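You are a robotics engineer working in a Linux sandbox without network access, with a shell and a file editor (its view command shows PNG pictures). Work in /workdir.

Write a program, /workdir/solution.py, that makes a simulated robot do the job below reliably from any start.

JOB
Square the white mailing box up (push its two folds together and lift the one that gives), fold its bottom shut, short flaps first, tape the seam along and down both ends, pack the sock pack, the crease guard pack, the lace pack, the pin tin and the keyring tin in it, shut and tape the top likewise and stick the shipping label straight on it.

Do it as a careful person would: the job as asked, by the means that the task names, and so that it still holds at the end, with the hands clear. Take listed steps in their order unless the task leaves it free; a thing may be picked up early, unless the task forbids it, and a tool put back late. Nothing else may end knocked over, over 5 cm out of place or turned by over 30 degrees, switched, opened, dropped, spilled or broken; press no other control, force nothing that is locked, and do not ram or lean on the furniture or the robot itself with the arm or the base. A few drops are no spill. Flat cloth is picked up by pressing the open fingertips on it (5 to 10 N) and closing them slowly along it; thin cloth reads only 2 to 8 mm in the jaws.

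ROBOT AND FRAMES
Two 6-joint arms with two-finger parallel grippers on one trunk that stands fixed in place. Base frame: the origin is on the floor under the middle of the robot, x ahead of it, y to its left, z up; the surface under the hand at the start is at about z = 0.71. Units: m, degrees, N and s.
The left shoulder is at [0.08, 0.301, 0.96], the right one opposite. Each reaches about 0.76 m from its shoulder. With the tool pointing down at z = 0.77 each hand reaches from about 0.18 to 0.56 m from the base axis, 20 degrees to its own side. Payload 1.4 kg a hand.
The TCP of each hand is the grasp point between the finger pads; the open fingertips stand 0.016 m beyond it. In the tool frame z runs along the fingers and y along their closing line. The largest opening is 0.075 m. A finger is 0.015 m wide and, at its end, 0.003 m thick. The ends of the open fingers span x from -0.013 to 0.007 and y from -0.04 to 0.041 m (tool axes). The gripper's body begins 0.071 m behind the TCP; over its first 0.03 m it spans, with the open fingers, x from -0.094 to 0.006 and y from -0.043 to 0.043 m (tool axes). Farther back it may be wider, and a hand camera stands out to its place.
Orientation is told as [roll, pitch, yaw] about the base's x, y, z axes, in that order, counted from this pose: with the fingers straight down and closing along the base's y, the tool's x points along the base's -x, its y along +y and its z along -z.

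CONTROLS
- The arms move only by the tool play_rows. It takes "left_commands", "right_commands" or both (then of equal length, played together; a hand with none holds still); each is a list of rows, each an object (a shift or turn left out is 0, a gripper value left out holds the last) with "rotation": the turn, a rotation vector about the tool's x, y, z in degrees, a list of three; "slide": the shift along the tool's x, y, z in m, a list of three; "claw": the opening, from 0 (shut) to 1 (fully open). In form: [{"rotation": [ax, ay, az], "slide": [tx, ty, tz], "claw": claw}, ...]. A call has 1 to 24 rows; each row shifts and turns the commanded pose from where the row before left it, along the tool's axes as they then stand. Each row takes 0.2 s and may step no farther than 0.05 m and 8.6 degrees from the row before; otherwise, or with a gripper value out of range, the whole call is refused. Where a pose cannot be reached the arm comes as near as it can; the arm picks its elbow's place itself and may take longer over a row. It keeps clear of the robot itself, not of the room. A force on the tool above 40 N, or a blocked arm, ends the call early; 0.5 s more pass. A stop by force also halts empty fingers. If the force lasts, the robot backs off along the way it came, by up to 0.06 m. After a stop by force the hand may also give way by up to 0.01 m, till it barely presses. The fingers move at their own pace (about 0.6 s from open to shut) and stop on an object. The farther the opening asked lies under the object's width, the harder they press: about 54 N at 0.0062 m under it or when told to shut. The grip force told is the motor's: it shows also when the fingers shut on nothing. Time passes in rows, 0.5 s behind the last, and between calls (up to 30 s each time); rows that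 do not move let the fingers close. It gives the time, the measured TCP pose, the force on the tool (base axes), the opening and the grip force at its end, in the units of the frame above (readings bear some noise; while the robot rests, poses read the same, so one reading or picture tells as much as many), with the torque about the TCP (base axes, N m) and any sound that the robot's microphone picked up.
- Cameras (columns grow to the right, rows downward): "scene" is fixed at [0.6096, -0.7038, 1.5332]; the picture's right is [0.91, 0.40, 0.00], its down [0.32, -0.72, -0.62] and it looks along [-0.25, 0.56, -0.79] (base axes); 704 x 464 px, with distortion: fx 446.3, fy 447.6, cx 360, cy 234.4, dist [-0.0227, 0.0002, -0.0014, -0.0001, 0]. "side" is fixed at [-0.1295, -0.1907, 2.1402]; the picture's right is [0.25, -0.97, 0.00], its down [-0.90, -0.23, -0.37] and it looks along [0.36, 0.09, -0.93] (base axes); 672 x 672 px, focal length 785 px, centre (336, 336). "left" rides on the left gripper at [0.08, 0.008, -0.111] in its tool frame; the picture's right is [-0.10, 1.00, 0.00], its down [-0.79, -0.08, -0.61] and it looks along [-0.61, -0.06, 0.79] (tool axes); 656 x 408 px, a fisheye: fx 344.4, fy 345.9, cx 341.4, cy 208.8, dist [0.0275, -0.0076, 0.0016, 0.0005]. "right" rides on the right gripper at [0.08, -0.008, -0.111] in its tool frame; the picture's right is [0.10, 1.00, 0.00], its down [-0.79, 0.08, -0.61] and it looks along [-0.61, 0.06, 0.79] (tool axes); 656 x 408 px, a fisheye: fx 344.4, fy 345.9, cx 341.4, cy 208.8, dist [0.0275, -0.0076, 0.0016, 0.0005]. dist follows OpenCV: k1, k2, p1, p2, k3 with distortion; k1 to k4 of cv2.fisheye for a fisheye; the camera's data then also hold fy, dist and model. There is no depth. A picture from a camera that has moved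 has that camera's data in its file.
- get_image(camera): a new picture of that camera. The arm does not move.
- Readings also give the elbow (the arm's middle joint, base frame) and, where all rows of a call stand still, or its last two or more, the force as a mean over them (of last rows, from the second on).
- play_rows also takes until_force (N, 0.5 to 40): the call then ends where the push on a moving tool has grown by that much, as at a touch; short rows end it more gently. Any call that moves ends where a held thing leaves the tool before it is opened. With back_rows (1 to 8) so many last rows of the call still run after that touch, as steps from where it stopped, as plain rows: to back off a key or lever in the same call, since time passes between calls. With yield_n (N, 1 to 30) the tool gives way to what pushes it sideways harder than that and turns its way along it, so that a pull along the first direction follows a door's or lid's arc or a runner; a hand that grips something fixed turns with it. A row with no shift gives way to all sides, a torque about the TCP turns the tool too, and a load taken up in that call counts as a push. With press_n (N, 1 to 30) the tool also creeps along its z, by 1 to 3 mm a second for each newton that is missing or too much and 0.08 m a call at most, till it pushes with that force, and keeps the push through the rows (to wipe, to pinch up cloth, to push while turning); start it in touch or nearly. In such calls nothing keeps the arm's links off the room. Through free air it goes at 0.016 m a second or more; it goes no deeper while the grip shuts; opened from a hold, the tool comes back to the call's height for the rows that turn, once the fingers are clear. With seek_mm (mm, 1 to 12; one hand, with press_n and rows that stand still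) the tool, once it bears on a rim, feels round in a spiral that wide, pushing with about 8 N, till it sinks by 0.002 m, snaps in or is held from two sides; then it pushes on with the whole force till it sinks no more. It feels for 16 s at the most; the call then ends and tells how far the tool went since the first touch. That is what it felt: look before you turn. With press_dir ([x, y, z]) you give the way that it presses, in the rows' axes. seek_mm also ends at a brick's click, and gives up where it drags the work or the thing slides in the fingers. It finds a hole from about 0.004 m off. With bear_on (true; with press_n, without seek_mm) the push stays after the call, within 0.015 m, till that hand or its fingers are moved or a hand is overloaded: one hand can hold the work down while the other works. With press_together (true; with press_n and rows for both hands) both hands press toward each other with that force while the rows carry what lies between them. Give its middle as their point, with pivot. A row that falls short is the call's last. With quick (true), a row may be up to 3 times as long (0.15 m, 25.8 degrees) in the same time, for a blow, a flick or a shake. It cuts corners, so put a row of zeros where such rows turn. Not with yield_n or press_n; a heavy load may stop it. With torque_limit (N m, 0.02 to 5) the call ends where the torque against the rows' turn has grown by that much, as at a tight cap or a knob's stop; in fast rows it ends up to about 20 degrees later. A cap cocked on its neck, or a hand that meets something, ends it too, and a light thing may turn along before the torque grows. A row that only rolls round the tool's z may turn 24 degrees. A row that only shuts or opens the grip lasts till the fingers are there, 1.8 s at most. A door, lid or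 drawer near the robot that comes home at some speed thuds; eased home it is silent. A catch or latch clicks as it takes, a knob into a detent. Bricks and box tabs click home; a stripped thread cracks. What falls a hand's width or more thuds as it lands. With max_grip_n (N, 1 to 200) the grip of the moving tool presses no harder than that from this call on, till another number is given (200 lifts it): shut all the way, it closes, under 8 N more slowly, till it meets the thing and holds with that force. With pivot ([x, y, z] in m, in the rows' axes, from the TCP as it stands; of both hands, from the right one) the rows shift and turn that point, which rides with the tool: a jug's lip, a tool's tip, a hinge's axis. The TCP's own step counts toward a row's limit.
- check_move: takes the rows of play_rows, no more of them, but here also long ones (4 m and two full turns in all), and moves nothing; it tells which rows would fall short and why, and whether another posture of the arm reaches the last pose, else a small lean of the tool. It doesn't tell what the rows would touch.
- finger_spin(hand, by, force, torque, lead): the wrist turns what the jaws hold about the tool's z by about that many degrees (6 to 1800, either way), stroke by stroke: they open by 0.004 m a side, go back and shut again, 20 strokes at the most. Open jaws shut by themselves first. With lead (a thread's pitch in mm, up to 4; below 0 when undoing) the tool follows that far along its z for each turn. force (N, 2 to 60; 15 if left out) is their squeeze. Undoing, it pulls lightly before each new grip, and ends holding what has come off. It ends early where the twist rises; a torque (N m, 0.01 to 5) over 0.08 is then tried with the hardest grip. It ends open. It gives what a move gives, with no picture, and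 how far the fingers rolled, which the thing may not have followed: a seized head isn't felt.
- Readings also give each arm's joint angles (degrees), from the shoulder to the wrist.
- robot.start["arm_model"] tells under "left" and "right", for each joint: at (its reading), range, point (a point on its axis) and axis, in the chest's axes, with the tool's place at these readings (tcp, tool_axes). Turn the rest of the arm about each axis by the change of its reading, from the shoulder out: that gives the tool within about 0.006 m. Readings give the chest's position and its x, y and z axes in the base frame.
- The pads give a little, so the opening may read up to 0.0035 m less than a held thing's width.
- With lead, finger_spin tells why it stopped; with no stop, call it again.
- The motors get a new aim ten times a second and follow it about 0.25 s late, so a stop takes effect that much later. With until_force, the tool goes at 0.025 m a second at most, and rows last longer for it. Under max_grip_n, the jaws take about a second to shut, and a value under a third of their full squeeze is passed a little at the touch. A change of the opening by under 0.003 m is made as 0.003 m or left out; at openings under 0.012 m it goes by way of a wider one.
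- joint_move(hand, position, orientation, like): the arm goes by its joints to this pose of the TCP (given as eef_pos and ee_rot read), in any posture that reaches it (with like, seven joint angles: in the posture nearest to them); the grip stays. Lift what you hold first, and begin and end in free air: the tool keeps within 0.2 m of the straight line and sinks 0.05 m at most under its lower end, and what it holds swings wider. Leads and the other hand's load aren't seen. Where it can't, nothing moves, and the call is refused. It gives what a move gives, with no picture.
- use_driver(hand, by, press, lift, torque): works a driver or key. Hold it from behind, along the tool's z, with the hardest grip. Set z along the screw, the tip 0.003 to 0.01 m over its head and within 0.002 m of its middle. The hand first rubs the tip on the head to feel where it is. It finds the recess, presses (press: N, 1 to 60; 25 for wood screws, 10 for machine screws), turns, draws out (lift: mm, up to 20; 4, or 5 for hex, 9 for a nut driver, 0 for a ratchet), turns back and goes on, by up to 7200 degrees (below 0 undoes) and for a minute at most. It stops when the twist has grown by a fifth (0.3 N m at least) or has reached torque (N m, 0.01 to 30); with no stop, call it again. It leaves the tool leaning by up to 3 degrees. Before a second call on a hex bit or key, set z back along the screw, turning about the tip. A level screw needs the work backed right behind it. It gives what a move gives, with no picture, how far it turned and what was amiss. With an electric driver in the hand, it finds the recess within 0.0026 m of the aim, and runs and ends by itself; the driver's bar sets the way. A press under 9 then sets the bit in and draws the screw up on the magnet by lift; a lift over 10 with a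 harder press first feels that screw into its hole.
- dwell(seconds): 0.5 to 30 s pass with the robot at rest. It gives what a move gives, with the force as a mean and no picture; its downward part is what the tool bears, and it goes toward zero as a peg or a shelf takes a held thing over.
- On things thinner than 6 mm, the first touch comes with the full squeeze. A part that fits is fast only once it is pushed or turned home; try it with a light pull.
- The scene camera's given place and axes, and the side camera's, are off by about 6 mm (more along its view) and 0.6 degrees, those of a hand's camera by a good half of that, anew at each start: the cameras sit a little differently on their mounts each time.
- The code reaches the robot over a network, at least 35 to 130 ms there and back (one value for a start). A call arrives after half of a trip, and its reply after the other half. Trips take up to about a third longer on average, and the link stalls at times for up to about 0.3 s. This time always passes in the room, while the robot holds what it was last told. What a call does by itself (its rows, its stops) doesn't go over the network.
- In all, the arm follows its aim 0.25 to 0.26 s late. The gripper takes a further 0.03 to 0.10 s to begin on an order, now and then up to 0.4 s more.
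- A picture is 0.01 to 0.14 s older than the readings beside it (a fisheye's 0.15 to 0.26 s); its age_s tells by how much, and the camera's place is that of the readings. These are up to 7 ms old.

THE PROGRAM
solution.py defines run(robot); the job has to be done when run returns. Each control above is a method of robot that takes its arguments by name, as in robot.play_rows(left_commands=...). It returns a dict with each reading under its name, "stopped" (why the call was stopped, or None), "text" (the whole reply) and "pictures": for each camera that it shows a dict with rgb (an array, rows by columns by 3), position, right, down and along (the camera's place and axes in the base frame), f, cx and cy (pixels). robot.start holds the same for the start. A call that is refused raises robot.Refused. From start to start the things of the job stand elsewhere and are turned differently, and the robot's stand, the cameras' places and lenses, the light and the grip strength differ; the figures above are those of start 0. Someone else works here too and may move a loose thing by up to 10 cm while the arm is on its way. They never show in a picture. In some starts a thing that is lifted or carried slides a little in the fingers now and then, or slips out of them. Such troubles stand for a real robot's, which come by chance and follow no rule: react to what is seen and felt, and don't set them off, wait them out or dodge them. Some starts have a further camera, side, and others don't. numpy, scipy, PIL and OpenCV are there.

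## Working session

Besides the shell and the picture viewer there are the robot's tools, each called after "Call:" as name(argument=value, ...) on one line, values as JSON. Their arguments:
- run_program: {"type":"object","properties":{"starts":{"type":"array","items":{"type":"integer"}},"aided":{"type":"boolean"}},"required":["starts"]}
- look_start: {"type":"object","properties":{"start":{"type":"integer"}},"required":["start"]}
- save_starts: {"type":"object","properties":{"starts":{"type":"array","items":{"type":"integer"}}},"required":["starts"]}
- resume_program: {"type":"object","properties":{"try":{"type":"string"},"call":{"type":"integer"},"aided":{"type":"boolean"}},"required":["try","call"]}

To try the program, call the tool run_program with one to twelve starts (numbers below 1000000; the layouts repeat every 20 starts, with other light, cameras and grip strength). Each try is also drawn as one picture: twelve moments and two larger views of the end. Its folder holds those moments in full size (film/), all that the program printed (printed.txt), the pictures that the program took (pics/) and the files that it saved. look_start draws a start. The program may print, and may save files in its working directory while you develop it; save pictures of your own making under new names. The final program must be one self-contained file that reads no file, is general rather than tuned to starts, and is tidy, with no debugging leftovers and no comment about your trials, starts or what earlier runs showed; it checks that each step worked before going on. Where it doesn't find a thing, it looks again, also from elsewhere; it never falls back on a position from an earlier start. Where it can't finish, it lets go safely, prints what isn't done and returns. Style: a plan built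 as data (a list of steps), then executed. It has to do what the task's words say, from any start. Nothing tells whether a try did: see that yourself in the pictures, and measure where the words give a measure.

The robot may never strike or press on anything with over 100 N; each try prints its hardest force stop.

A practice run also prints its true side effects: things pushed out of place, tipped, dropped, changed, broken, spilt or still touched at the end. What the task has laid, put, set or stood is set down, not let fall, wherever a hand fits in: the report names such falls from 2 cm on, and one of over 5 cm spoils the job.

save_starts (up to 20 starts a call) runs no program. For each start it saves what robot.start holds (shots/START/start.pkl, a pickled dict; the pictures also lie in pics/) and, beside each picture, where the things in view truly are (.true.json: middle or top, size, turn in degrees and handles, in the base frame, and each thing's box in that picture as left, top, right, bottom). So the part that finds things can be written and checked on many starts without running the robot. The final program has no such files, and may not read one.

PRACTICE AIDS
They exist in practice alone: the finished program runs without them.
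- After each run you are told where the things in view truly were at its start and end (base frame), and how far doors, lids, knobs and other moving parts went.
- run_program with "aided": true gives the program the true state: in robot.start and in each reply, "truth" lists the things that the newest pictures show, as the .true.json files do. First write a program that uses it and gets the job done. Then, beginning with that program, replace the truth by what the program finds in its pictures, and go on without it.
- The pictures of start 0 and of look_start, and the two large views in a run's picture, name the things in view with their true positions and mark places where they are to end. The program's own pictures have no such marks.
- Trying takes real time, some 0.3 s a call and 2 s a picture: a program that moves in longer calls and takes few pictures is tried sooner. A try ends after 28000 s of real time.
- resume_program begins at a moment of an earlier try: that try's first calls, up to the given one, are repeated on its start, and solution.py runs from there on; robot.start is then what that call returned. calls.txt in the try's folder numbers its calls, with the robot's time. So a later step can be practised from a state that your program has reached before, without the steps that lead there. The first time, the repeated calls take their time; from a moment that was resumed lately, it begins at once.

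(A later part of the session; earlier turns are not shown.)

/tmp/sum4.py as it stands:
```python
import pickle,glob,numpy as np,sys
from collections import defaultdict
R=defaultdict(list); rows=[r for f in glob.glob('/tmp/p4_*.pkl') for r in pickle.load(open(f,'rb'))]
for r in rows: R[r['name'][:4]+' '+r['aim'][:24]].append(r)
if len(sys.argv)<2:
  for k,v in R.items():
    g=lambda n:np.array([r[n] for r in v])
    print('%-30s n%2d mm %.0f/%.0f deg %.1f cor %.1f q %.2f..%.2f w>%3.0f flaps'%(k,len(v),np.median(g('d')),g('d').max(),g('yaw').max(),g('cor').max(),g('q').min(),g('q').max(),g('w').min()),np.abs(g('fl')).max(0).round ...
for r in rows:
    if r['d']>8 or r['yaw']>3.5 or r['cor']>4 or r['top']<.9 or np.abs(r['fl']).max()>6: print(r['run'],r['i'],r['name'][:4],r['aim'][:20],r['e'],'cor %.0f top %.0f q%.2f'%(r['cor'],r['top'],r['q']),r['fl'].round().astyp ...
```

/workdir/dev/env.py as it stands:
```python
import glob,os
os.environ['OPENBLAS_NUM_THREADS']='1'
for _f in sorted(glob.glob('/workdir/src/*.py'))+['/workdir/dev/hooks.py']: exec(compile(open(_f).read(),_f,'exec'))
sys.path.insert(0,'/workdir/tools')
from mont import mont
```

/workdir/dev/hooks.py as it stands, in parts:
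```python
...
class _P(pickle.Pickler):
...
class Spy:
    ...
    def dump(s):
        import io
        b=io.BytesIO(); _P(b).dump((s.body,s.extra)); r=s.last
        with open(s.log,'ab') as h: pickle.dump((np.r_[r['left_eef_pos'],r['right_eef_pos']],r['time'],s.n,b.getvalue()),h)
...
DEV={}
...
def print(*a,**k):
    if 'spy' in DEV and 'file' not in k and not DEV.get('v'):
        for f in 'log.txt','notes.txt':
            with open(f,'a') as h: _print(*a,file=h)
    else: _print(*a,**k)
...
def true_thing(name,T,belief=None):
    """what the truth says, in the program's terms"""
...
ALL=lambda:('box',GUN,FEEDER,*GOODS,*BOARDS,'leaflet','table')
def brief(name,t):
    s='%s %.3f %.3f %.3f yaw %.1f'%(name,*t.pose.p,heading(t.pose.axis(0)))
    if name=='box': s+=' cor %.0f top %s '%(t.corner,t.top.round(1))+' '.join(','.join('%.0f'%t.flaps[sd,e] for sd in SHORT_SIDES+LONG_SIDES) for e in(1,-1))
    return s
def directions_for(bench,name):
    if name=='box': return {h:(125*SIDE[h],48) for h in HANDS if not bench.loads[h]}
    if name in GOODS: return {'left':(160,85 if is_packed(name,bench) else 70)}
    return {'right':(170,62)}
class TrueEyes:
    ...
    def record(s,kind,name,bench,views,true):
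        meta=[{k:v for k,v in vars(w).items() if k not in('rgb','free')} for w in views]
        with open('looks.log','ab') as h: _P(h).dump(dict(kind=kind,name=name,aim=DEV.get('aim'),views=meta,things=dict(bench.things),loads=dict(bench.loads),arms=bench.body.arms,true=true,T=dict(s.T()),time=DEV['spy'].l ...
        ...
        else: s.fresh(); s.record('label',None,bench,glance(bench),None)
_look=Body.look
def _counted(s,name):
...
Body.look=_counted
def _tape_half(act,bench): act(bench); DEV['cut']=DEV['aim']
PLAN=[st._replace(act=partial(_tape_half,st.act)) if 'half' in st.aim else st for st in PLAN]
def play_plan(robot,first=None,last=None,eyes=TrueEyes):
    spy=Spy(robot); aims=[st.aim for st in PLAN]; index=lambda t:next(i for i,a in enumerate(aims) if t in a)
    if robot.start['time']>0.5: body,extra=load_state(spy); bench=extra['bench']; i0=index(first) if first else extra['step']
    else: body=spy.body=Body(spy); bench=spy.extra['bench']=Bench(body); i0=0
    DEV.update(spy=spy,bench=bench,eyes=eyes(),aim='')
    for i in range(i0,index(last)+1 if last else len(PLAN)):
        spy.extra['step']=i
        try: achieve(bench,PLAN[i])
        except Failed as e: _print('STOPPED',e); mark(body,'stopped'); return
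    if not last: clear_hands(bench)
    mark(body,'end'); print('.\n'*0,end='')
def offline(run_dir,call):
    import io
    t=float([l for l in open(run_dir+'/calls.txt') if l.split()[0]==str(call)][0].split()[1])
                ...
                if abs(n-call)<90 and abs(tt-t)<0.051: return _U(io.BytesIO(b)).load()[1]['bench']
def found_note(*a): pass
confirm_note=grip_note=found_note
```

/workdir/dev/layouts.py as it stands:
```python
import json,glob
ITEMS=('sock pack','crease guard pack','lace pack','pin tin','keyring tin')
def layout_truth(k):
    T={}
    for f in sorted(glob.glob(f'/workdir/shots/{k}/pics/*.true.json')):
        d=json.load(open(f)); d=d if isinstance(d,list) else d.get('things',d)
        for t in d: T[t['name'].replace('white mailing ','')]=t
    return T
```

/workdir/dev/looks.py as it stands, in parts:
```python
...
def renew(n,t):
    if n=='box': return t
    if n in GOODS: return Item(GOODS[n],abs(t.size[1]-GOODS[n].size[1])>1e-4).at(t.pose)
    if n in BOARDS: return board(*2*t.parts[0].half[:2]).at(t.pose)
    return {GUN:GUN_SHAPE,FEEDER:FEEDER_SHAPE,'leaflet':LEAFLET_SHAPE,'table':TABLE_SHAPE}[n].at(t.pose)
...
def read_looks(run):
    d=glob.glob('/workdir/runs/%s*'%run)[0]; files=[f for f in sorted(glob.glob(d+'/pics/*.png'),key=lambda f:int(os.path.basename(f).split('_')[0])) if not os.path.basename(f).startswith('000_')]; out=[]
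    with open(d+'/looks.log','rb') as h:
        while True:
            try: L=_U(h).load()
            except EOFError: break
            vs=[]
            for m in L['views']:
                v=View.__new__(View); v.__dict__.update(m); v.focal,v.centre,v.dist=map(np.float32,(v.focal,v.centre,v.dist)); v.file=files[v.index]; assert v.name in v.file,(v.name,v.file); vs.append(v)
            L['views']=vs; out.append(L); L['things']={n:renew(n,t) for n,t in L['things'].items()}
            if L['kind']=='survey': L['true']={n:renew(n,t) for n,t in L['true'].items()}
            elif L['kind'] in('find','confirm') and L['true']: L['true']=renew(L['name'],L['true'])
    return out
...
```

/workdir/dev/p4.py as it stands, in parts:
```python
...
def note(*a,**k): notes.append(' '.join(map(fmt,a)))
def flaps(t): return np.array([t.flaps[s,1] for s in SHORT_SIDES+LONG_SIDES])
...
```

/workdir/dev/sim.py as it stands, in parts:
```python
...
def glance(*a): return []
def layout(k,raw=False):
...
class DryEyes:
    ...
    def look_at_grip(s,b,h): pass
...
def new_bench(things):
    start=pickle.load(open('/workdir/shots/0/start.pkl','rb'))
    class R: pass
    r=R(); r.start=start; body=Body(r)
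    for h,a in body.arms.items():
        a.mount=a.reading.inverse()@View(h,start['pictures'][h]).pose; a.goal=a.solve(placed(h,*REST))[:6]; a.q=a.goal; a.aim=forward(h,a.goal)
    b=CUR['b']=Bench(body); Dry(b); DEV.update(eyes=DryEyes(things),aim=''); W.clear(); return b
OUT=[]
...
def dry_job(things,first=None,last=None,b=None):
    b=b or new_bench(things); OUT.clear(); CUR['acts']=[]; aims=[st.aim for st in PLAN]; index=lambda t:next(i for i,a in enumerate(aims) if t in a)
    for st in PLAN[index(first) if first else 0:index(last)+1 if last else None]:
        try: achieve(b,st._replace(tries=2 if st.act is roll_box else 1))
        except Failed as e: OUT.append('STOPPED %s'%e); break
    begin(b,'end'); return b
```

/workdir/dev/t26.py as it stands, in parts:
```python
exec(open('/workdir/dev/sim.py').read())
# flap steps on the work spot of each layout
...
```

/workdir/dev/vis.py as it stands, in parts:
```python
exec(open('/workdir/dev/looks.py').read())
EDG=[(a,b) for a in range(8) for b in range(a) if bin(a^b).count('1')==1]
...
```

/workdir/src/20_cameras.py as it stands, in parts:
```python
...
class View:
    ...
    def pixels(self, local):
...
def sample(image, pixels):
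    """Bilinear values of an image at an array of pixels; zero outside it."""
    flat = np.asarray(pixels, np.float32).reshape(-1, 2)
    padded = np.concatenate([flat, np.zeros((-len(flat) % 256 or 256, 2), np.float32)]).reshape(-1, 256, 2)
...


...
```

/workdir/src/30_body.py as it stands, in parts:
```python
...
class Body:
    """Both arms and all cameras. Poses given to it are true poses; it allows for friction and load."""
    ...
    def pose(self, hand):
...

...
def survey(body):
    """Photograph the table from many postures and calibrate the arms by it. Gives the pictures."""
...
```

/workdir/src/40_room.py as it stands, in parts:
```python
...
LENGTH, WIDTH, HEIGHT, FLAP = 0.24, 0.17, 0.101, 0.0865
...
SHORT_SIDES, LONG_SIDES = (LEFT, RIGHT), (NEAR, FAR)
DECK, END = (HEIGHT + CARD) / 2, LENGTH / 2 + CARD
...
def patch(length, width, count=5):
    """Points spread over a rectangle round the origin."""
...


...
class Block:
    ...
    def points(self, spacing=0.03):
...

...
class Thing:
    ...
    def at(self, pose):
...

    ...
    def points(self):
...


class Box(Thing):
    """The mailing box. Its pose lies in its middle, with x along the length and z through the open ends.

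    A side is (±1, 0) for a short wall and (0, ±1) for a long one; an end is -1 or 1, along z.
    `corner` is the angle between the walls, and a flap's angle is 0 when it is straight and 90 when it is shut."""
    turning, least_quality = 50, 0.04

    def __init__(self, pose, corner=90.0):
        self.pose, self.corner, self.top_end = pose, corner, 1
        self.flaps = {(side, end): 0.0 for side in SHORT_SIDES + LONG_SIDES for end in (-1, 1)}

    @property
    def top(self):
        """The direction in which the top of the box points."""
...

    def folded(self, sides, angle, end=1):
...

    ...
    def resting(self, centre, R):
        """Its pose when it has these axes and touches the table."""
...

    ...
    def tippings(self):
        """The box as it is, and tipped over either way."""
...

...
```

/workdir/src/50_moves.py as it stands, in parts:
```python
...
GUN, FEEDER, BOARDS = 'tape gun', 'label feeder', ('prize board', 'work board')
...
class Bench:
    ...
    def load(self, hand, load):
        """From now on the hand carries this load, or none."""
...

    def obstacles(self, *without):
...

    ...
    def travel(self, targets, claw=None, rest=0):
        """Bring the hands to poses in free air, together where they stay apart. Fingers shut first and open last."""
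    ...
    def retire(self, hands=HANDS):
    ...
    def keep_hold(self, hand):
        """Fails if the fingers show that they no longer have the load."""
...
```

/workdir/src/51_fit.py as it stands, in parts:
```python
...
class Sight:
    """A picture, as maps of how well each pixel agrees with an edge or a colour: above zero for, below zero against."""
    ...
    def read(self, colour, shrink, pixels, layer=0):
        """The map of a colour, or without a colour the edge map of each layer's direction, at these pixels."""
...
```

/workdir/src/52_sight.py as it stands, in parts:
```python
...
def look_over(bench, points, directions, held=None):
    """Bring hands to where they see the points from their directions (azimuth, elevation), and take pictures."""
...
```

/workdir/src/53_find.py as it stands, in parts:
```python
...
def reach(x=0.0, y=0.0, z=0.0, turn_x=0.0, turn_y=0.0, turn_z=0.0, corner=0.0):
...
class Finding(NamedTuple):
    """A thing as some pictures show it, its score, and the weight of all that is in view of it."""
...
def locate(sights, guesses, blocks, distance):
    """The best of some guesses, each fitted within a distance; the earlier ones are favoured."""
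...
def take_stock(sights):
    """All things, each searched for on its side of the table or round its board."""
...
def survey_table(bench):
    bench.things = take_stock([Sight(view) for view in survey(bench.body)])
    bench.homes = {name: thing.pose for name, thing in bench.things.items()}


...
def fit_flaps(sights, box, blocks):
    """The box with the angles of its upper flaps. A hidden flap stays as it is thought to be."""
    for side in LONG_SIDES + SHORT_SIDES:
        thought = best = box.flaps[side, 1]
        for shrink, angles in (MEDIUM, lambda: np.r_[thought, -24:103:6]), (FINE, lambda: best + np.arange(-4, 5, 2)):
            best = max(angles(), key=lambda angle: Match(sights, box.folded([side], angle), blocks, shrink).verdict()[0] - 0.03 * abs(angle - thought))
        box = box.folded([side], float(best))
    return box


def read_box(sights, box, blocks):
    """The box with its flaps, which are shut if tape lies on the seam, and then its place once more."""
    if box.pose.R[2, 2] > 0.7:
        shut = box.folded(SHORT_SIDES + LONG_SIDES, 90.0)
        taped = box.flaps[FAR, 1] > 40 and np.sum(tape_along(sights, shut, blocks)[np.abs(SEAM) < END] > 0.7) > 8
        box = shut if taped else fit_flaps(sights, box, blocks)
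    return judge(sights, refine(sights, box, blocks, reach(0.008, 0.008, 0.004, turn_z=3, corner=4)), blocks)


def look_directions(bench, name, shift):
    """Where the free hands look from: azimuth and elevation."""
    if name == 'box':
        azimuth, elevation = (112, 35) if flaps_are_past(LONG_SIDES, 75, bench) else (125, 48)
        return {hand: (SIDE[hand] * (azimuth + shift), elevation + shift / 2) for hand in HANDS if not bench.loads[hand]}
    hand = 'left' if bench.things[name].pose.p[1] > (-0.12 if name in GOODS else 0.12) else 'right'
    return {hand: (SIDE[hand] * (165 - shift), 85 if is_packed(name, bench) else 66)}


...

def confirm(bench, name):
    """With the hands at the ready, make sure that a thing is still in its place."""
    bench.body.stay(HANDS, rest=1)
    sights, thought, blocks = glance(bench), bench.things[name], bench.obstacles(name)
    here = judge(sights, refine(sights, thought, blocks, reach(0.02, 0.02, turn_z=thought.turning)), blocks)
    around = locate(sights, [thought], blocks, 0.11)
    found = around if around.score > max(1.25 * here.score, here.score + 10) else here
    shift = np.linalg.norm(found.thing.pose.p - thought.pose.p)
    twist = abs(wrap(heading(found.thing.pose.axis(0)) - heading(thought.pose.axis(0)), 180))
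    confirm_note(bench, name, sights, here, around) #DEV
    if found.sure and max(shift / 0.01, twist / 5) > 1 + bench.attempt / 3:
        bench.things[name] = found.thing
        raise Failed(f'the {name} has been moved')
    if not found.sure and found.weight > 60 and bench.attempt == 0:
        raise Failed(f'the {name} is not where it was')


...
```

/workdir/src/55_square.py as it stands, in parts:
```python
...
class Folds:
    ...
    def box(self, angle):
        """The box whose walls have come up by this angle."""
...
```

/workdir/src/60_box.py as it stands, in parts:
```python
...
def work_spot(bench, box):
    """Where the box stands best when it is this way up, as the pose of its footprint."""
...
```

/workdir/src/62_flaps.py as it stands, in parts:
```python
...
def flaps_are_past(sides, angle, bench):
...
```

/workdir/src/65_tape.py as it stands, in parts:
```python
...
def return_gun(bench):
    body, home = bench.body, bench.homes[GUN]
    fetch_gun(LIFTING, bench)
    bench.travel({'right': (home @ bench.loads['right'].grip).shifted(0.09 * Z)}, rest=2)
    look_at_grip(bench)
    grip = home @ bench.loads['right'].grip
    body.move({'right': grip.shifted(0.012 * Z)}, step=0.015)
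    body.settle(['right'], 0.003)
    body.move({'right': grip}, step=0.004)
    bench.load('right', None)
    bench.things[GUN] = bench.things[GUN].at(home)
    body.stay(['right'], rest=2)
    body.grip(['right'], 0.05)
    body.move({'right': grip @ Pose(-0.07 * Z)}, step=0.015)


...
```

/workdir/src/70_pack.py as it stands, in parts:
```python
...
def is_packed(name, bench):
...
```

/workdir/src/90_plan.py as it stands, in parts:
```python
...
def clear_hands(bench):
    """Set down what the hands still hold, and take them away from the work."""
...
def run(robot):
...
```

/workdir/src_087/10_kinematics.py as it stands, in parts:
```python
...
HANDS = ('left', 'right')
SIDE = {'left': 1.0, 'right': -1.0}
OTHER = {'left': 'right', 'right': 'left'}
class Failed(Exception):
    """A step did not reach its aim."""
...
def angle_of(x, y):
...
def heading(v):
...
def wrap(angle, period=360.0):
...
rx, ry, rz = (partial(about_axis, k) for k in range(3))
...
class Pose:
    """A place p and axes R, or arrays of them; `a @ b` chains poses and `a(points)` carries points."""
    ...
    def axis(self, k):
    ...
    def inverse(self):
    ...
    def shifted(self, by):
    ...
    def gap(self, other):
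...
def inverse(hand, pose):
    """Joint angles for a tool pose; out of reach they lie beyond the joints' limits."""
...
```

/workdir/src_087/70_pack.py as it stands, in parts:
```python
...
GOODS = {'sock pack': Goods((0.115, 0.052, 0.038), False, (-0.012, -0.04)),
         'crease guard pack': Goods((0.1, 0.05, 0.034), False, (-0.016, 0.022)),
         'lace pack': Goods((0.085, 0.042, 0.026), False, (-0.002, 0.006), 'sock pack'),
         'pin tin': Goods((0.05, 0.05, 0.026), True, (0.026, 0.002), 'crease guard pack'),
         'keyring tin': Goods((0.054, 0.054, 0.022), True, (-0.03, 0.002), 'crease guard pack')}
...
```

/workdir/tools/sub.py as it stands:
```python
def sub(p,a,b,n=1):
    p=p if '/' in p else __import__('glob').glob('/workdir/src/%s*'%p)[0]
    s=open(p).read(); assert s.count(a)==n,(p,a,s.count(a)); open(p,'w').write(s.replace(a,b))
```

View /tmp/a.png

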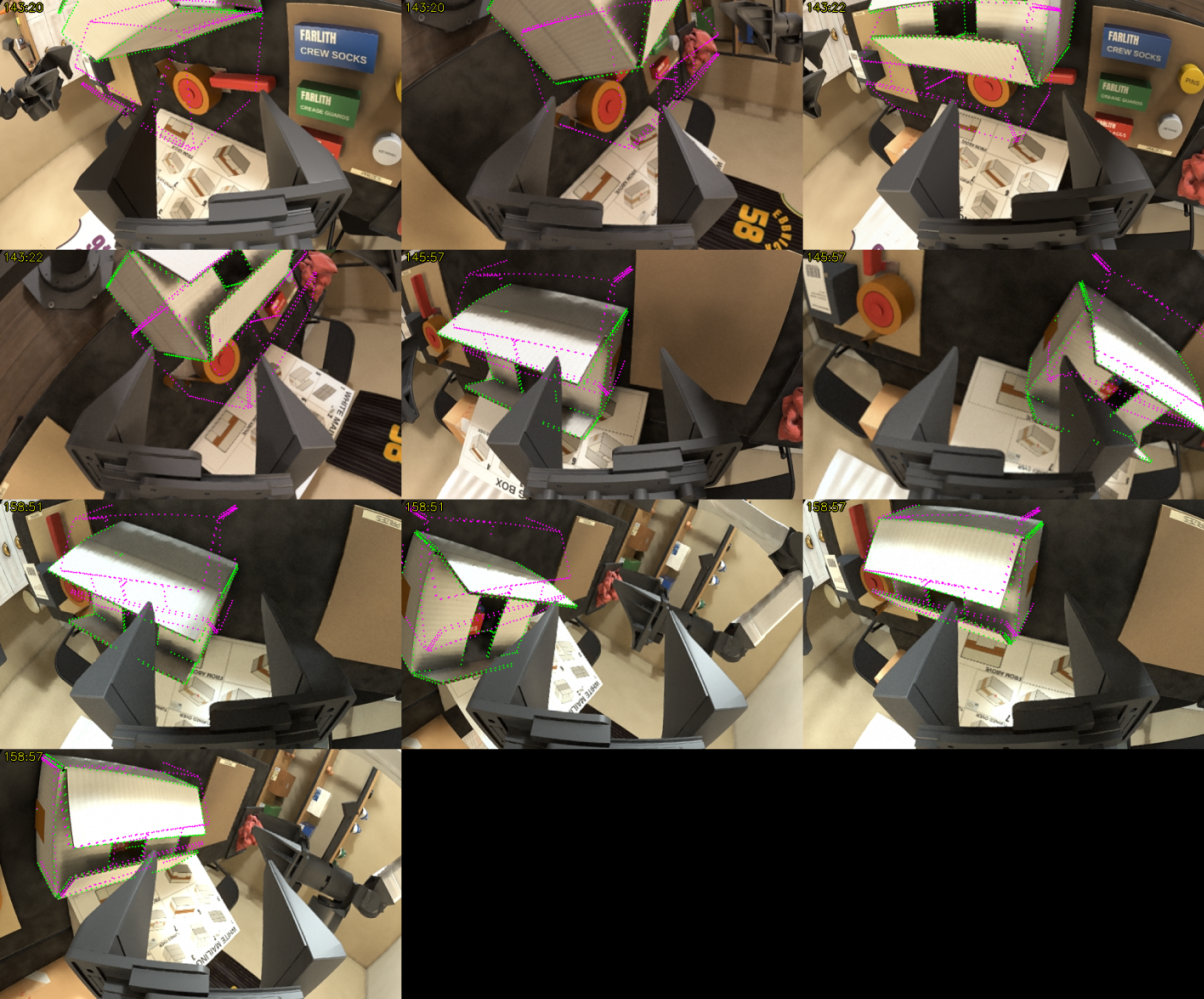

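```bash
cd /workdir; python3 - <<'E'
import sys; sys.path.insert(0,'/workdir/tools')
from sub import sub
sub('53','- 0.03 * abs(angle - thought))','- 0.12 * abs(angle - thought))')
sub('53','reach(0.008, 0.008, 0.004, turn_z=3, corner=4)','reach(0.008, 0.008, 0.004 * (len(sights) > 1), turn_z=3, corner=4)')
s=open('/workdir/src/53_find.py').read()
a=s.index('def look_directions'); b=s.index('def confirm'); s=s[:a]+'''def look_into_box(bench, shift=0):
    return look_over(bench, bench.box.pose(patch(LENGTH, WIDTH) - 0.03 * Z), {'left': (160 - shift, 90 - abs(shift) / 2)})


def look_toward(bench, name, shift):
    """Pictures of a thing's supposed place, from the usual directions or from some degrees beside them."""
    thing = bench.things[name]
    if name == 'box':
        azimuth, elevations = (112, (32, 38)) if flaps_are_past(LONG_SIDES, 75, bench) else (125, (40, 58))
        directions = {hand: (SIDE[hand] * (azimuth + shift), above + shift / 2) for hand, above in zip(HANDS, elevations) if not bench.loads[hand]}
        return look_over(bench, thing.points(), directions)
    if name in GOODS and is_packed(name, bench):
        return look_into_box(bench, shift)
    hand = 'left' if thing.pose.p[1] > (-0.12 if name in GOODS else 0.12) else 'right'
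    return look_over(bench, thing.points(), {hand: (SIDE[hand] * (165 - shift), 66)})


def overview(bench):
    """Pictures of the whole table, as far as the hands can take them."""
    sights, table = [], bench.things['table'].pose
    for hand, y in ('right', -0.45), ('right', -0.1), ('left', 0.35), ('left', 0.05):
        with suppress(Failed):
            bench.retire([OTHER[hand]])
            sights += look_over(bench, table(patch(0.36, 0.36) + (0.16, y, 0)), {hand: (160 * SIDE[hand], 75)})
    with suppress(Failed):
        sights += look_into_box(bench)
    return sights + glance(bench, ['scene'])


def find(bench, name, tipped=False):
    """Look at a thing where it is thought to be; failing that, search the table and look from another side. Gives the last pictures."""
    for shift in 0, 20, -20:
        thought, blocks, found = bench.things[name], bench.obstacles(name), None
        guesses = thought.tippings() if tipped else thought.guesses()
        with suppress(Failed):
            sights = look_toward(bench, name, shift)
            found = locate(sights, guesses, blocks, 0.11)
            found = read_box(sights, found.thing, blocks) if name == 'box' else found
            found_note(bench, name, sights, found) #DEV
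        if found and found.sure:
            bench.things[name] = found.thing
            if thought.pose.gap(found.thing.pose)[0] < 0.06 or shift < 0:
                return sights
        elif shift >= 0:
            seeds = [guess.at(Pose((0.38, y, guess.pose.p[2]), guess.pose.R)) for guess in guesses for y in (0, 0.38, -0.38)]
            wide = overview(bench) #DEV
            found = locate(wide, seeds, blocks, 0.24)
            found_note(bench, name, wide, found, 'wide') #DEV
            bench.things[name] = found.thing if found.sure else thought
    raise Failed(f'the {name} is not to be found')


'''+s[b:]
open('/workdir/src/53_find.py','w').write(s)
sub('40','turning, least_quality = 50, 0.04','turning, least_quality = 50, 0.07')
sub('53','''    bench.things = take_stock([Sight(view) for view in survey(bench.body)])
''','''    sights = [Sight(view) for view in survey(bench.body)]
    bench.things = take_stock(sights)
    survey_note(bench, sights) #DEV
''')
s=open('/workdir/dev/hooks.py').read()
a=s.index('def directions_for'); b=s.index('_look=Body.look')
s=s[:a]+'''def record(kind,name,bench,sights,true,found=None):
    meta=[{k:v for k,v in vars(w.view).items() if k not in('rgb','free')} for w in sights]; DEV['looks']=DEV.get('looks',-1)+1
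    with open('looks.log','ab') as h: _P(h).dump(dict(kind=kind,name=name,aim=DEV.get('aim'),views=meta,things=dict(bench.things),loads=dict(bench.loads),arms=bench.body.arms,true=true,found=found,T=dict(DEV['spy'].truth),time=DEV['spy'].last['time'],hold=bench.gun_hold))
def seen(name,belief,T=None):
    try: return true_thing(name,T or DEV['spy'].truth,belief)
    except Exception as e: return None
def error(name,t,true):
    if true is None: return ''
    d=(t.pose.p-true.pose.p)*1000; yaw=0 if getattr(t,'round',0) else wrap(heading(t.pose.axis(0))-heading(true.pose.axis(0)),360 if name in(GUN,FEEDER) else 180)
    s='err %.0f %.0f %.0f %.1f'%(*d,yaw); bad=np.linalg.norm(d)>8 or abs(yaw)>4
    if name=='box':
        fl=np.array([t.flaps[sd,1]-true.flaps[sd,1] for sd in SHORT_SIDES+LONG_SIDES]); s+=' cor %.0f fl %s'%(t.corner-true.corner,','.join('%.0f'%f for f in fl)); bad|=np.abs(fl).max()>10 or abs(t.corner-true.corner)>4 or t.top@true.top<.9
    return s+' BAD'*bool(bad)
def survey_note(bench,sights):
    if 'spy' not in DEV: return
    true={n:seen(n,None) for n in ALL()}; record('survey',None,bench,sights,true)
    e={n:error(n,t,true[n]) for n,t in bench.things.items() if n not in('table','leaflet')}; note('survey',*[n+' '+x for n,x in e.items() if 'BAD' in x]); note(str(e),verbose=1)
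def found_note(bench,name,sights,found,kind='find'):
    if 'spy' not in DEV: return
    true=seen(name,found.thing); record(kind,name,bench,sights,true,found.thing)
    note(kind,'#%d'%DEV['looks'],brief(name,found.thing),'q %.2f w %.0f'%(found.score/max(found.weight,1),found.weight),error(name,found.thing,true))
def confirm_note(bench,name,sights,here,around):
    if 'spy' not in DEV: return
    true=seen(name,bench.things[name]); record('confirm',name,bench,sights,true,here.thing); gap=lambda f:'%.0f'%(np.linalg.norm(f.thing.pose.p-bench.things[name].pose.p)*1000)
    e=error(name,bench.things[name],true); note('confirm','#%d'%DEV['looks'],name,'here',gap(here),'%.0f/%.0f'%here[1:],'around',gap(around),'%.0f'%around.score,'belief',e,verbose='BAD' not in e)
def true_gun(T,gun):
    t=T.get('red tape gun')
    if t and 'handles' in t:
        c,h=gun.inverse()(np.array([t['centre'],t['handles'][0]])); return (c-(-.0366,-.0099,0))*1000,-angle_of(c[0]-h[0],c[2]-h[2]),angle_of(c[0]-h[0],c[1]-h[1])-angle_of(.0934,.0171)
def grip_note(bench,hand,sights,gun,found):
    if 'spy' not in DEV: return
    T=DEV['spy'].truth; record('grip',hand,bench,sights,None,found.thing); a,b=true_gun(T,gun.pose),true_gun(T,found.thing.pose); f=lambda x:'%.0f %.0f %.0f p %.1f s %.1f'%(*x[0],*x[1:]) if x else ''
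    note('grip','#%d'%DEV['looks'],hand,bench.gun_hold,'q %.2f w %.0f'%(found.score/max(found.weight,1),found.weight),'moved %.0f mm %.0f deg'%tuple(np.array(gun.pose.gap(found.thing.pose))*(1000,1)),'| was',f(a),'| left',f(b))
'''+s[b:]
s=s.replace('''def _tape_half(act,bench): act(bench); DEV['cut']=DEV['aim']
PLAN=[st._replace(act=partial(_tape_half,st.act)) if 'half' in st.aim else st for st in PLAN]
''','').replace(',eyes=TrueEyes','').replace('eyes=eyes(),','').replace('''def found_note(*a): pass
confirm_note=grip_note=found_note
''','')
s=s.replace("""    if not last: clear_hands(bench)
""","""    if not last: clear_hands(bench)
    t=spy.truth.get('shipping label')
    if t and bench.labelled: b=true_thing('box',spy.truth,bench.box); note('label',((b.pose.inverse()(t['centre'])-DECK*Z)*1000).round(),wrap(t['yaw']-heading(b.pose.axis(0))+90,180),t['tilt'])
""")
open('/workdir/dev/hooks.py','w').write(s)
sub('/workdir/dev/looks.py',"L['kind'] in('find','confirm')","L['kind'] in('find','confirm','wide')")
sub('/workdir/dev/looks.py',"{n:renew(n,t) for n,t in L['true'].items()}","{n:renew(n,t) for n,t in L['true'].items() if t}")
E
grep -n "look_at_grip" src/*.py; cat dev/sim.py | cut -c1-220; cat tools/lg.sh
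rm -f /tmp/p4_*; time (OLD=1 python3 dev/p4.py '^box' 087_start140 087_start145 087_start147 > /tmp/o1 2>&1 &  OLD=1 python3 dev/p4.py '^box' 087_start149 087_start152 087_start157  > /tmp/o2 2>&1; wait); cat /tmp/o1 /tmp/o2 | tail; python3 /tmp/sum4.py x | grep -v 'turn\|tip\|draw'
```

```text
src/53_find.py:182:def look_at_grip(bench):
src/65_tape.py:81:    look_at_grip(bench)
src/65_tape.py:107:    look_at_grip(bench)
src/65_tape.py:180:    look_at_grip(bench)
# offline perfect robot on any layout
exec(open('/workdir/dev/env.py').read()); exec(open('/workdir/dev/layouts.py').read())
class Nominal:
    offsets=np.zeros(6); base=Pose()
    def __init__(s,h): s.hand=h
W={}; CUR={}
def low(k,v): W[k]=min(W.get(k,999),float(np.min(v)))
LIM={'j':4,'k':9,'r':5,'a':5}
def report():
    s=' '.join('%s %.0f'%kv for kv in sorted(W.items()) if kv[1]<LIM[kv[0][0]]); W.clear(); return s
_play=Body.play; _commands=Body.commands
def play(s,goals,claw=None,**kw):
    b=CUR['b']; count=max(len(x) for x in goals.values()); B={}; aim=DEV.get('aim','')
    if claw is not None:
        for h in goals: s.arms[h].width=s.robot.w[h]=s.robot.stop(h,claw[h] if isinstance(claw,dict) else claw)
    for h,a in s.arms.items():
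        q=stretched([a.state,*goals.get(h,[a.state])],count)[:,:6]; B[h]=b.balls(h,q)
        if h in goals:
            skip=['box','table']+[n for n in b.things if n in aim or (n==FEEDER and 'label' in aim)]
            own=arm_balls(a,q,a.width); low('j'+h[0],joint_margin(q))
            for n,t in b.things.items():
                if n not in skip and not b.holder(n) and not (n in GOODS and 'stick' in aim): low('r'+h[0]+':'+n.split()[0],1000*(B[h] if 'pack' not in aim and 'gun' not in aim else own).without_tips().clear_of(t.blocks(
    if 1:
        ap=1000*B['left'].apart_from(B['right']); low('apart',ap)
        if ap.min()<-5 and 'gun' not in aim: OUT.append('   apart %.0f in '%ap.min()+'>'.join(f.name for f in traceback.extract_stack()[-6:-1]))
    return _play(s,goals,claw,**kw)
def commands(s,h,st):
    out=_commands(s,h,st); P=Pose([p.p for p in out],np.array([p.R for p in out]))
    B=arm_balls(Nominal(h),inverse(h,P),s.arms[h].width); d=distances(ROBOT_BLOCKS,B.centres)-B.radii; i=np.unravel_index(d.argmin(),d.shape); low('k%s%d@%.2f'%(h[0],i[1],round(B.centres[i][2]*20)/20),1000*d.min()); retu
Body.play=play; Body.commands=commands
class Dry:
    Refused=KeyError
    def __init__(s,bench): s.b=bench; s.t=0; s.w={h:0.075 for h in HANDS}; s.n=0; bench.body.robot=s
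    def stop(s,h,w):
        aim=DEV.get('aim',''); l=s.b.loads[h]
        if l: return max(w,l.width-.001)
        if 'gun' in aim: return max(w,.05 if h=='left' and CUR.get('hold')==BY_THE_ROLL else .022)
        for n,g in GOODS.items():
            if n in aim: return max(w,g.size[1]-.001)
        return w
    def reply(s):
        r={'stopped':None,'heard':'rip snap'}; s.n+=1
        for h,a in s.b.body.arms.items():
            P=forward(h,a.goal); e=Rotation.from_matrix(P.R@np.diag([-1.,1,-1])).as_euler('xyz',degrees=True)
            r.update({h+'_eef_pos':P.p,h+'_ee_rot':e,h+'_joint angles':np.insert(a.goal,2,0),h+'_width':s.w[h],h+'_ft_force':-a.push,h+'_ft_torque':0*Z})
        return r
    def play_rows(s,**kw): s.t+=0.6+0.2*max(len(kw.get(h+'_commands',[])) for h in HANDS); return s.reply()
    def dwell(s,seconds): s.t+=seconds; return s.reply()
_gg=grip_gun
def grip_gun(b,gun,hold): CUR['hold']=hold; _gg(b,gun,hold)
_tg=[0]
def tip_gap(body): _tg[0]-=0.003; return _tg[0]
def glance(*a): return []
def layout(k,raw=False):
    T=layout_truth(k); L=T['shipping label']; lab=Pose(L['centre'],rz(L['yaw']+90))
    a=np.array([(.445,.37,0),(.35,.375,0),(.26,.38,0),(.405,.25,0),(.29,.255,0)])-(.35,.325,0); have=[i for i,n in enumerate(ITEMS) if n in T]
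    bb=np.array([T[ITEMS[i]]['centre'] for i in have])*(1,1,0); a=a[have]; a0,b0=a-a.mean(0),bb-bb.mean(0)
    yaw=angle_of((a0*b0).sum(),cross(a0,b0)[:,2].sum()); board=Pose(bb.mean(0)-rz(yaw)@a.mean(0)+.713*Z,rz(yaw))
    sh=np.round(((lab.p[:2]-(.37,-.512))+(board.p[:2]-(.35,.325)))/2/.05)*.05
    mk=lambda P,yaw,size=None:dict(centre=P,yaw=yaw,size=size); y=L['yaw']
    T.update({'prize board':mk(board.p,yaw-90,(.25,.3,.006)),'tan work board':mk(lab((-.005,.072,-.078)),y,(.29,.35,.006)),'red tape gun':mk(lab((-.007,.147,-.046)),y+90),
              'mailing box leaflet':mk(vec(.603+sh[0],.03+sh[1],.843),-90)})
    T.update(EXTRA.get(k,{}))
    return T if raw else {n:true_thing(n,T) for n in ALL()}
EXTRA=pload('/workdir/dev/extra.pkl') if os.path.exists('/workdir/dev/extra.pkl') else {}
class DryEyes:
    def __init__(s,things): s.things=things
    def survey_table(s,b): b.things.update(s.things); b.homes={n:t.pose for n,t in s.things.items()}
    def find(s,b,name):
        d=directions_for(b,name)
        if name=='box' and 'seam' in DEV['aim']: d={h:(112*SIDE[h],35) for h in HANDS}
        look_over(b,b.things[name].points(),d)
        if name=='box':
            b.taped={h for h in HANDS if h+' half' in DEV['aim']}
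            if 'seam' in DEV['aim']: b.box=b.box.folded(SHORT_SIDES,90.)
    def confirm(s,b,name): pass
    def look_at_grip(s,b,h): pass
    def look_at_label(s,b): b.labelled='stick' in DEV['aim']
def new_bench(things):
    start=pickle.load(open('/workdir/shots/0/start.pkl','rb'))
    class R: pass
    r=R(); r.start=start; body=Body(r)
    for h,a in body.arms.items():
        a.mount=a.reading.inverse()@View(h,start['pictures'][h]).pose; a.goal=a.solve(placed(h,*REST))[:6]; a.q=a.goal; a.aim=forward(h,a.goal)
    b=CUR['b']=Bench(body); Dry(b); DEV.update(eyes=DryEyes(things),aim=''); W.clear(); return b
OUT=[]
def begin(b,aim):
    r=report()
    if r: OUT.append('%s: %s'%(DEV['aim'],r))
    DEV['aim']=aim; CUR['acts']=CUR.get('acts',[])+[aim]
def note(*a,look=0,cams=0,verbose=0):
    if a[0] in('clamp','posture','packing','meet') and a[-1]<CUR.get('lim',0.1) or CUR.get('talk'): OUT.append('   %s| '%DEV['aim']+' '.join(map(fmt,a)))
def dry_job(things,first=None,last=None,b=None):
    b=b or new_bench(things); OUT.clear(); CUR['acts']=[]; aims=[st.aim for st in PLAN]; index=lambda t:next(i for i,a in enumerate(aims) if t in a)
    for st in PLAN[index(first) if first else 0:index(last)+1 if last else None]:
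        try: achieve(b,st._replace(tries=2 if st.act is roll_box else 1))
        except Failed as e: OUT.append('STOPPED %s'%e); break
    begin(b,'end'); return b
#!/bin/bash
# compact log: lg.sh run [from-pattern]
sed -e 's/== MARK //; s/ cpu [0-9]*//; s/_the_/_/g; s/^ *//' runs/$1/log.txt | grep -v '^touch\|^bent\|^laid\|^press' | awk -v p="${2:-.}" '$0~p{f=1} f' | cut -c1-${3:-150}
152 10 box fold the long bottom   -2    3   2  -0.3 cor 0 top 1 q0.30 [-1 -1 -7  0] [91 91 53 52] locate -38 -46 159 50
157 12 box set the box on the w   -1   -0   1   0.0 cor 1 top 1 q0.29 [ 0 -2  0 21] [91 90 53 53] locate 174 -26 66
real	1m36.328s
user	2m41.902s
sys	0m0.499s
```

```bash
cd /workdir; python3 - <<'E'
import sys; sys.path.insert(0,'/workdir/tools')
from sub import sub
sub('65','''    bench.travel({'right': (home @ bench.loads['right'].grip).shifted(0.09 * Z)}, rest=2)
    look_at_grip(bench)
    grip = home @ bench.loads['right'].grip
''','''    grip = (home @ bench.loads['right'].grip).shifted(0.004 * Z)
    bench.travel({'right': grip.shifted(0.09 * Z)}, rest=2)
    bench.keep_hold('right')
''')
s=open('/workdir/dev/sim.py').read()
a=s.index('class DryEyes'); b=s.index('def new_bench')
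s=s[:a]+'''def survey(body): return []
def take_stock(sights): return dict(CUR['things'])
def fit(sights,thing,*a,**k): return thing
def judge(sights,thing,blocks): return Finding(thing,100.,100.)
def locate(sights,guesses,*a): return Finding(guesses[0],100.,100.)
def read_box(s,box,bl): return Finding(box.folded(SHORT_SIDES+LONG_SIDES,90.) if 'seam' in DEV['aim'] else box,100.,100.)
def taped_halves(b,s): return set(HANDS) if 'right half' in DEV['aim'] or 'whole' in DEV['aim'] else {'left'} if 'left half' in DEV['aim'] else b.taped if 'work spot' in DEV['aim'] else set()
def shares(*a): return [0.4]
def glance(*a): return []
_viewpoint=viewpoint
def viewpoint(b,hand,points,az,el,others):
    try: P=_viewpoint(b,hand,points,az,el,others)
    except Failed: OUT.append('NO VIEW %s %s'%(DEV['aim'],hand)); raise
    c=P@b.body.arms[hand].mount; L=b.body.lenses[hand]; d=c.p-(points.min(0)+points.max(0))/2; bl=b.obstacles()
    CUR.setdefault('views',[]).append((DEV['aim'],hand,az,el,heading(d),angle_of(np.hypot(*d[:2]),d[2]),np.linalg.norm(d),sample(L.free,L.pixels(c.inverse()(points))).mean(),b.box.pose.inverse()(c.p))); return P
'''+s[b:]
s=s.replace("DEV.update(eyes=DryEyes(things),aim='')","DEV.update(aim=''); CUR['things']=things")
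open('/workdir/dev/sim.py','w').write(s)
E
cat > dev/t33.py <<'E'
exec(open('/workdir/dev/sim.py').read())
for k in map(int,sys.argv[1:]):
    dry_job(layout(k)); print(k,' || '.join(o.strip()[:110] for o in OUT if o.startswith(('NO','STOP')) or 'apart' in o),flush=True)
pickle.dump(CUR['views'],open('/tmp/v_%s.pkl'%sys.argv[1],'wb'))
E
cat > /tmp/sv.py <<'E'
import pickle,glob,numpy as np
from collections import defaultdict
R=defaultdict(list)
for f in glob.glob('/tmp/v_*.pkl'):
    for v in pickle.load(open(f,'rb')): R[(v[0][:12] if v[0].startswith(('pack','fold','take the tape')) and 0 else v[0][:4],v[1],v[2],v[3])].append([*v[4:8],*v[8][:2]])
for k,v in sorted(R.items()):
    v=np.array(v); v[:,0]=(v[:,0]-k[2]+180)%360-180; print(*k,len(v),'az %.0f..%.0f el %.0f..%.0f d %.2f..%.2f seen %.2f/%.2f'%(v[:,0].min(),v[:,0].max(),v[:,1].min(),v[:,1].max(),v[:,2].min(),v[:,2].max(),v[:,3].min(),v[:,3].mean()), 'box xy %.2f %.2f'%tuple(np.abs(v[:,4:]).max(0)) if k[3]==90 else '')
E
time (python3 dev/t33.py 0 3 5 12 > /tmp/o1 2>&1 &  python3 dev/t33.py 7 9 17 18 > /tmp/o2 2>&1; wait); cat /tmp/o1 /tmp/o2 | cut -c1-600; python3 /tmp/sv.py
```

```text
Still running in the background as job /tmp/bash_jobs.1000/4a61e7dbd793 (pid 15584).
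```

```bash
cat /tmp/o1 /tmp/o2 | cut -c1-600
```

```text
0 take the tape gun in the left hand: apart -15 || take the tape gun in the right hand: apart -9 || put the tape gun back: apart -7 || take the tape gun in the left hand: apart -14 || take the tape gun in the right hand: apart -8 || put the tape gun back: apart -8
3 take the tape gun in the left hand: apart -16 || take the tape gun in the right hand: apart -8 || put the tape gun back: apart -6 jr 4 || take the tape gun in the left hand: apart -16 || take the tape gun in the right hand: apart -7 || put the tape gun back: apart -8 jr 4
5 take the tape gun in the left hand: apart -15 || take the tape gun in the right hand: apart -9 || put the tape gun back: apart -8 || take the tape gun in the left hand: apart -13 || take the tape gun in the right hand: apart -7 || put the tape gun back: apart -8
7 take the tape gun in the left hand: apart -15 jr 3 || take the tape gun in the right hand: apart -8 || put the tape gun back: apart -7 jr -1 || take the tape gun in the left hand: apart -16 jr 3 || take the tape gun in the right hand: apart -6 || put the tape gun back: apart -6 jr -1
9 take the tape gun in the left hand: apart -14 || take the tape gun in the right hand: apart -8 || put the tape gun back: apart -7 || take the tape gun in the left hand: apart -16 || take the tape gun in the right hand: apart -8 || put the tape gun back: apart -8
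17 take the tape gun in the left hand: apart -15 || take the tape gun in the right hand: apart -8 || put the tape gun back: apart -6 jr 4 || take the tape gun in the left hand: apart -14 || take the tape gun in the right hand: apart -7 || put the tape gun back: apart -8 jr 4
```

```bash
grep -v "^[0-9]* take the tape gun in the left hand: apart" /tmp/bash_jobs.1000/4a61e7dbd793/stdout; grep -c "STOP\|NO VIEW" /tmp/o1 /tmp/o2; cat /tmp/bash_jobs.1000/4a61e7dbd793/stderr
```

```text
turn the box top up: the right hand cannot reach where it has to go
turn the box top up: the right hand cannot reach where it has to go
draw left 125.0 40.0 7 az -15..1 el 39..45 d 0.42..0.44 seen 0.97/0.99 
draw right -125.0 58.0 7 az -1..0 el 56..58 d 0.43..0.44 seen 0.98/0.99 
fold left 125.0 40.0 30 az -4..1 el 39..41 d 0.34..0.41 seen 0.95/0.98 
fold right -125.0 58.0 30 az -1..2 el 53..58 d 0.34..0.39 seen 0.96/0.99 
pack left 160 90.0 35 az -180..180 el 85..90 d 0.33..0.35 seen 0.96/1.00 box xy 0.01 0.03
put  left 105.0 30 15 az -0..1 el 30..31 d 0.33..0.34 seen 1.00/1.00 
put  right -165.0 66 15 az -1..0 el 66..66 d 0.33..0.34 seen 1.00/1.00 
put  right -105.0 30 15 az -1..0 el 30..31 d 0.33..0.33 seen 1.00/1.00 
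squa left 125.0 40.0 8 az -2..1 el 40..47 d 0.38..0.38 seen 0.96/0.97 
squa right -125.0 58.0 8 az -1..1 el 51..58 d 0.37..0.39 seen 0.97/0.98 
stic left 112.0 32.0 7 az -1..0 el 32..32 d 0.33..0.33 seen 1.00/1.00 
stic right -112.0 38.0 7 az 0..0 el 37..38 d 0.33..0.34 seen 0.98/1.00 
take left 105.0 30 30 az -0..1 el 29..30 d 0.33..0.33 seen 0.98/1.00 
take right -165.0 66 22 az -1..1 el 65..67 d 0.24..0.34 seen 1.00/1.00 
take right -105.0 30 30 az -0..0 el 29..30 d 0.33..0.34 seen 1.00/1.00 
tape left 105.0 30 15 az -2..1 el 26..30 d 0.33..0.33 seen 1.00/1.00 
tape left 112.0 32.0 30 az -10..1 el 30..32 d 0.33..0.41 seen 0.97/0.99 
tape right -112.0 38.0 30 az -1..2 el 35..39 d 0.33..0.37 seen 0.93/0.99 
tape right -105.0 30 15 az -0..0 el 29..30 d 0.32..0.33 seen 1.00/1.00 
tip  left 112.0 32.0 8 az -1..1 el 31..34 d 0.35..0.36 seen 0.98/0.99 
tip  right -112.0 38.0 8 az -1..1 el 38..53 d 0.35..0.37 seen 0.98/0.98 
tuck left 125.0 40.0 7 az -1..1 el 40..40 d 0.35..0.35 seen 0.98/0.99 
tuck right -125.0 58.0 7 az -0..0 el 58..58 d 0.35..0.35 seen 0.98/1.00 
turn left 112.0 32.0 2 az -1..-1 el 32..32 d 0.35..0.35 seen 1.00/1.00 
turn left 125.0 40.0 15 az -2..1 el 40..41 d 0.35..0.40 seen 0.95/0.97 
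turn right -125.0 58.0 15 az -10..3 el 54..60 d 0.35..0.39 seen 0.95/0.99 
turn right -112.0 38.0 2 az 0..0 el 38..38 d 0.36..0.36 seen 0.97/0.97 
/tmp/o1:1
/tmp/o2:0

real	11m22.074s
user	18m38.261s
sys	2m35.833s
```

```bash
cd /workdir; grep -o "^[0-9]* \|STOP[^|]*" /tmp/o1 | tr '\n' ' '; cat > dev/t34.py <<'E'
exec(open('/workdir/dev/sim.py').read())
import cProfile,pstats
k=12; th=layout(k); b=new_bench(th); b.things=dict(th); b.homes={n:t.pose for n,t in th.items()}
box=Box(Pose()).folded(SHORT_SIDES+LONG_SIDES,90.,-1); box.top_end=1
R=rz(90)@rx(-90); box=box.at(Pose(R=R)); sp=work_spot(b,box); b.box=box.at(box.resting(sp.p,sp.R@rx(-90))); print(b.box.top,b.box.pose.p)
CUR['talk']=1
_st=Body.states
def states(s,h,poses,push=(0,0,0)):
    try: return _st(s,h,poses,push)
    except Failed: print('>'.join('%s:%d'%(f.name,f.lineno) for f in traceback.extract_stack()[-6:-1])); raise
Body.states=states
cProfile.run("dry_job(None,'top up','top up',b)",'/tmp/prof'); print(*OUT,sep='\n'); pstats.Stats('/tmp/prof').sort_stats('cumtime').print_stats(12)
E
python3 dev/t34.py | cut -c1-150 | grep -v '^$'
```

```text
0  3  5  12  STOPPED could not turn the box top up [-1.  0.  0.] [0.34  0.    0.798]
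dry_job:98>achieve:65>roll_box:146>run:70>follow:123
turn the box top up: the right hand cannot reach where it has to go
achieve:68>back_off:142>withdraw:143>move:130>follow:123
achieve:68>back_off:142>withdraw:143>move:130>follow:123
dry_job:98>achieve:65>roll_box:146>run:70>follow:123
turn the box top up: the right hand cannot reach where it has to go
achieve:68>back_off:142>withdraw:143>move:130>follow:123
achieve:68>back_off:142>withdraw:143>move:130>follow:123
   turn the box top up| clamp left [-134.   15.    2.   13.] 0.9295
   turn the box top up| clamp right [79. 15. -6. 15.] -0.3312
   turn the box top up| viewpoint left [-13.28  -0.22   0.   -77.23   5.99 -11.93] 2.816
   turn the box top up| viewpoint right [  0.18  -0.67   0.   -86.7   -7.54 -10.75] 2.867
   turn the box top up| clamp left [-134.   15.    2.   13.] 0.9295
   turn the box top up| clamp right [79. 15. -6. 15.] -0.3312
   turn the box top up| viewpoint left [-13.28  -0.22   0.   -77.23   5.99 -11.93] 2.816
   turn the box top up| viewpoint right [  0.18  -0.67   0.   -86.7   -7.54 -10.75] 2.867
STOPPED could not turn the box top up
Fri Jan  1 10:21:35 2027    /tmp/prof
         743603 function calls (743545 primitive calls) in 15.983 seconds
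   Ordered by: cumulative time
   List reduced from 486 to 12 due to restriction <12>
   ncalls  tottime  percall  cumtime  percall filename:lineno(function)
        1    0.000    0.000   15.983   15.983 {built-in method builtins.exec}
        1    0.000    0.000   15.983   15.983 <string>:1(<module>)
        1    0.000    0.000   15.983   15.983 <string>:95(dry_job)
        1    0.000    0.000   15.983   15.983 /workdir/src/90_plan.py:54(achieve)
       14    0.025    0.002   15.433    1.102 /workdir/src/40_room.py:263(search)
        4    0.000    0.000   12.026    3.006 /workdir/src/50_moves.py:94(travel)
        8    0.001    0.000   11.908    1.489 /workdir/src/50_moves.py:62(route)
       56    0.045    0.001   11.874    0.212 /workdir/src/50_moves.py:78(score)
       64    0.016    0.000   11.817    0.185 /workdir/src/50_moves.py:71(room)
      608    0.011    0.000   10.720    0.018 /workdir/src/40_room.py:229(clear_of)
      652   10.578    0.016   10.682    0.016 /workdir/src/40_room.py:54(distances)
        2    0.000    0.000    8.274    4.137 /workdir/src/53_find.py:207(look_at_box)
```

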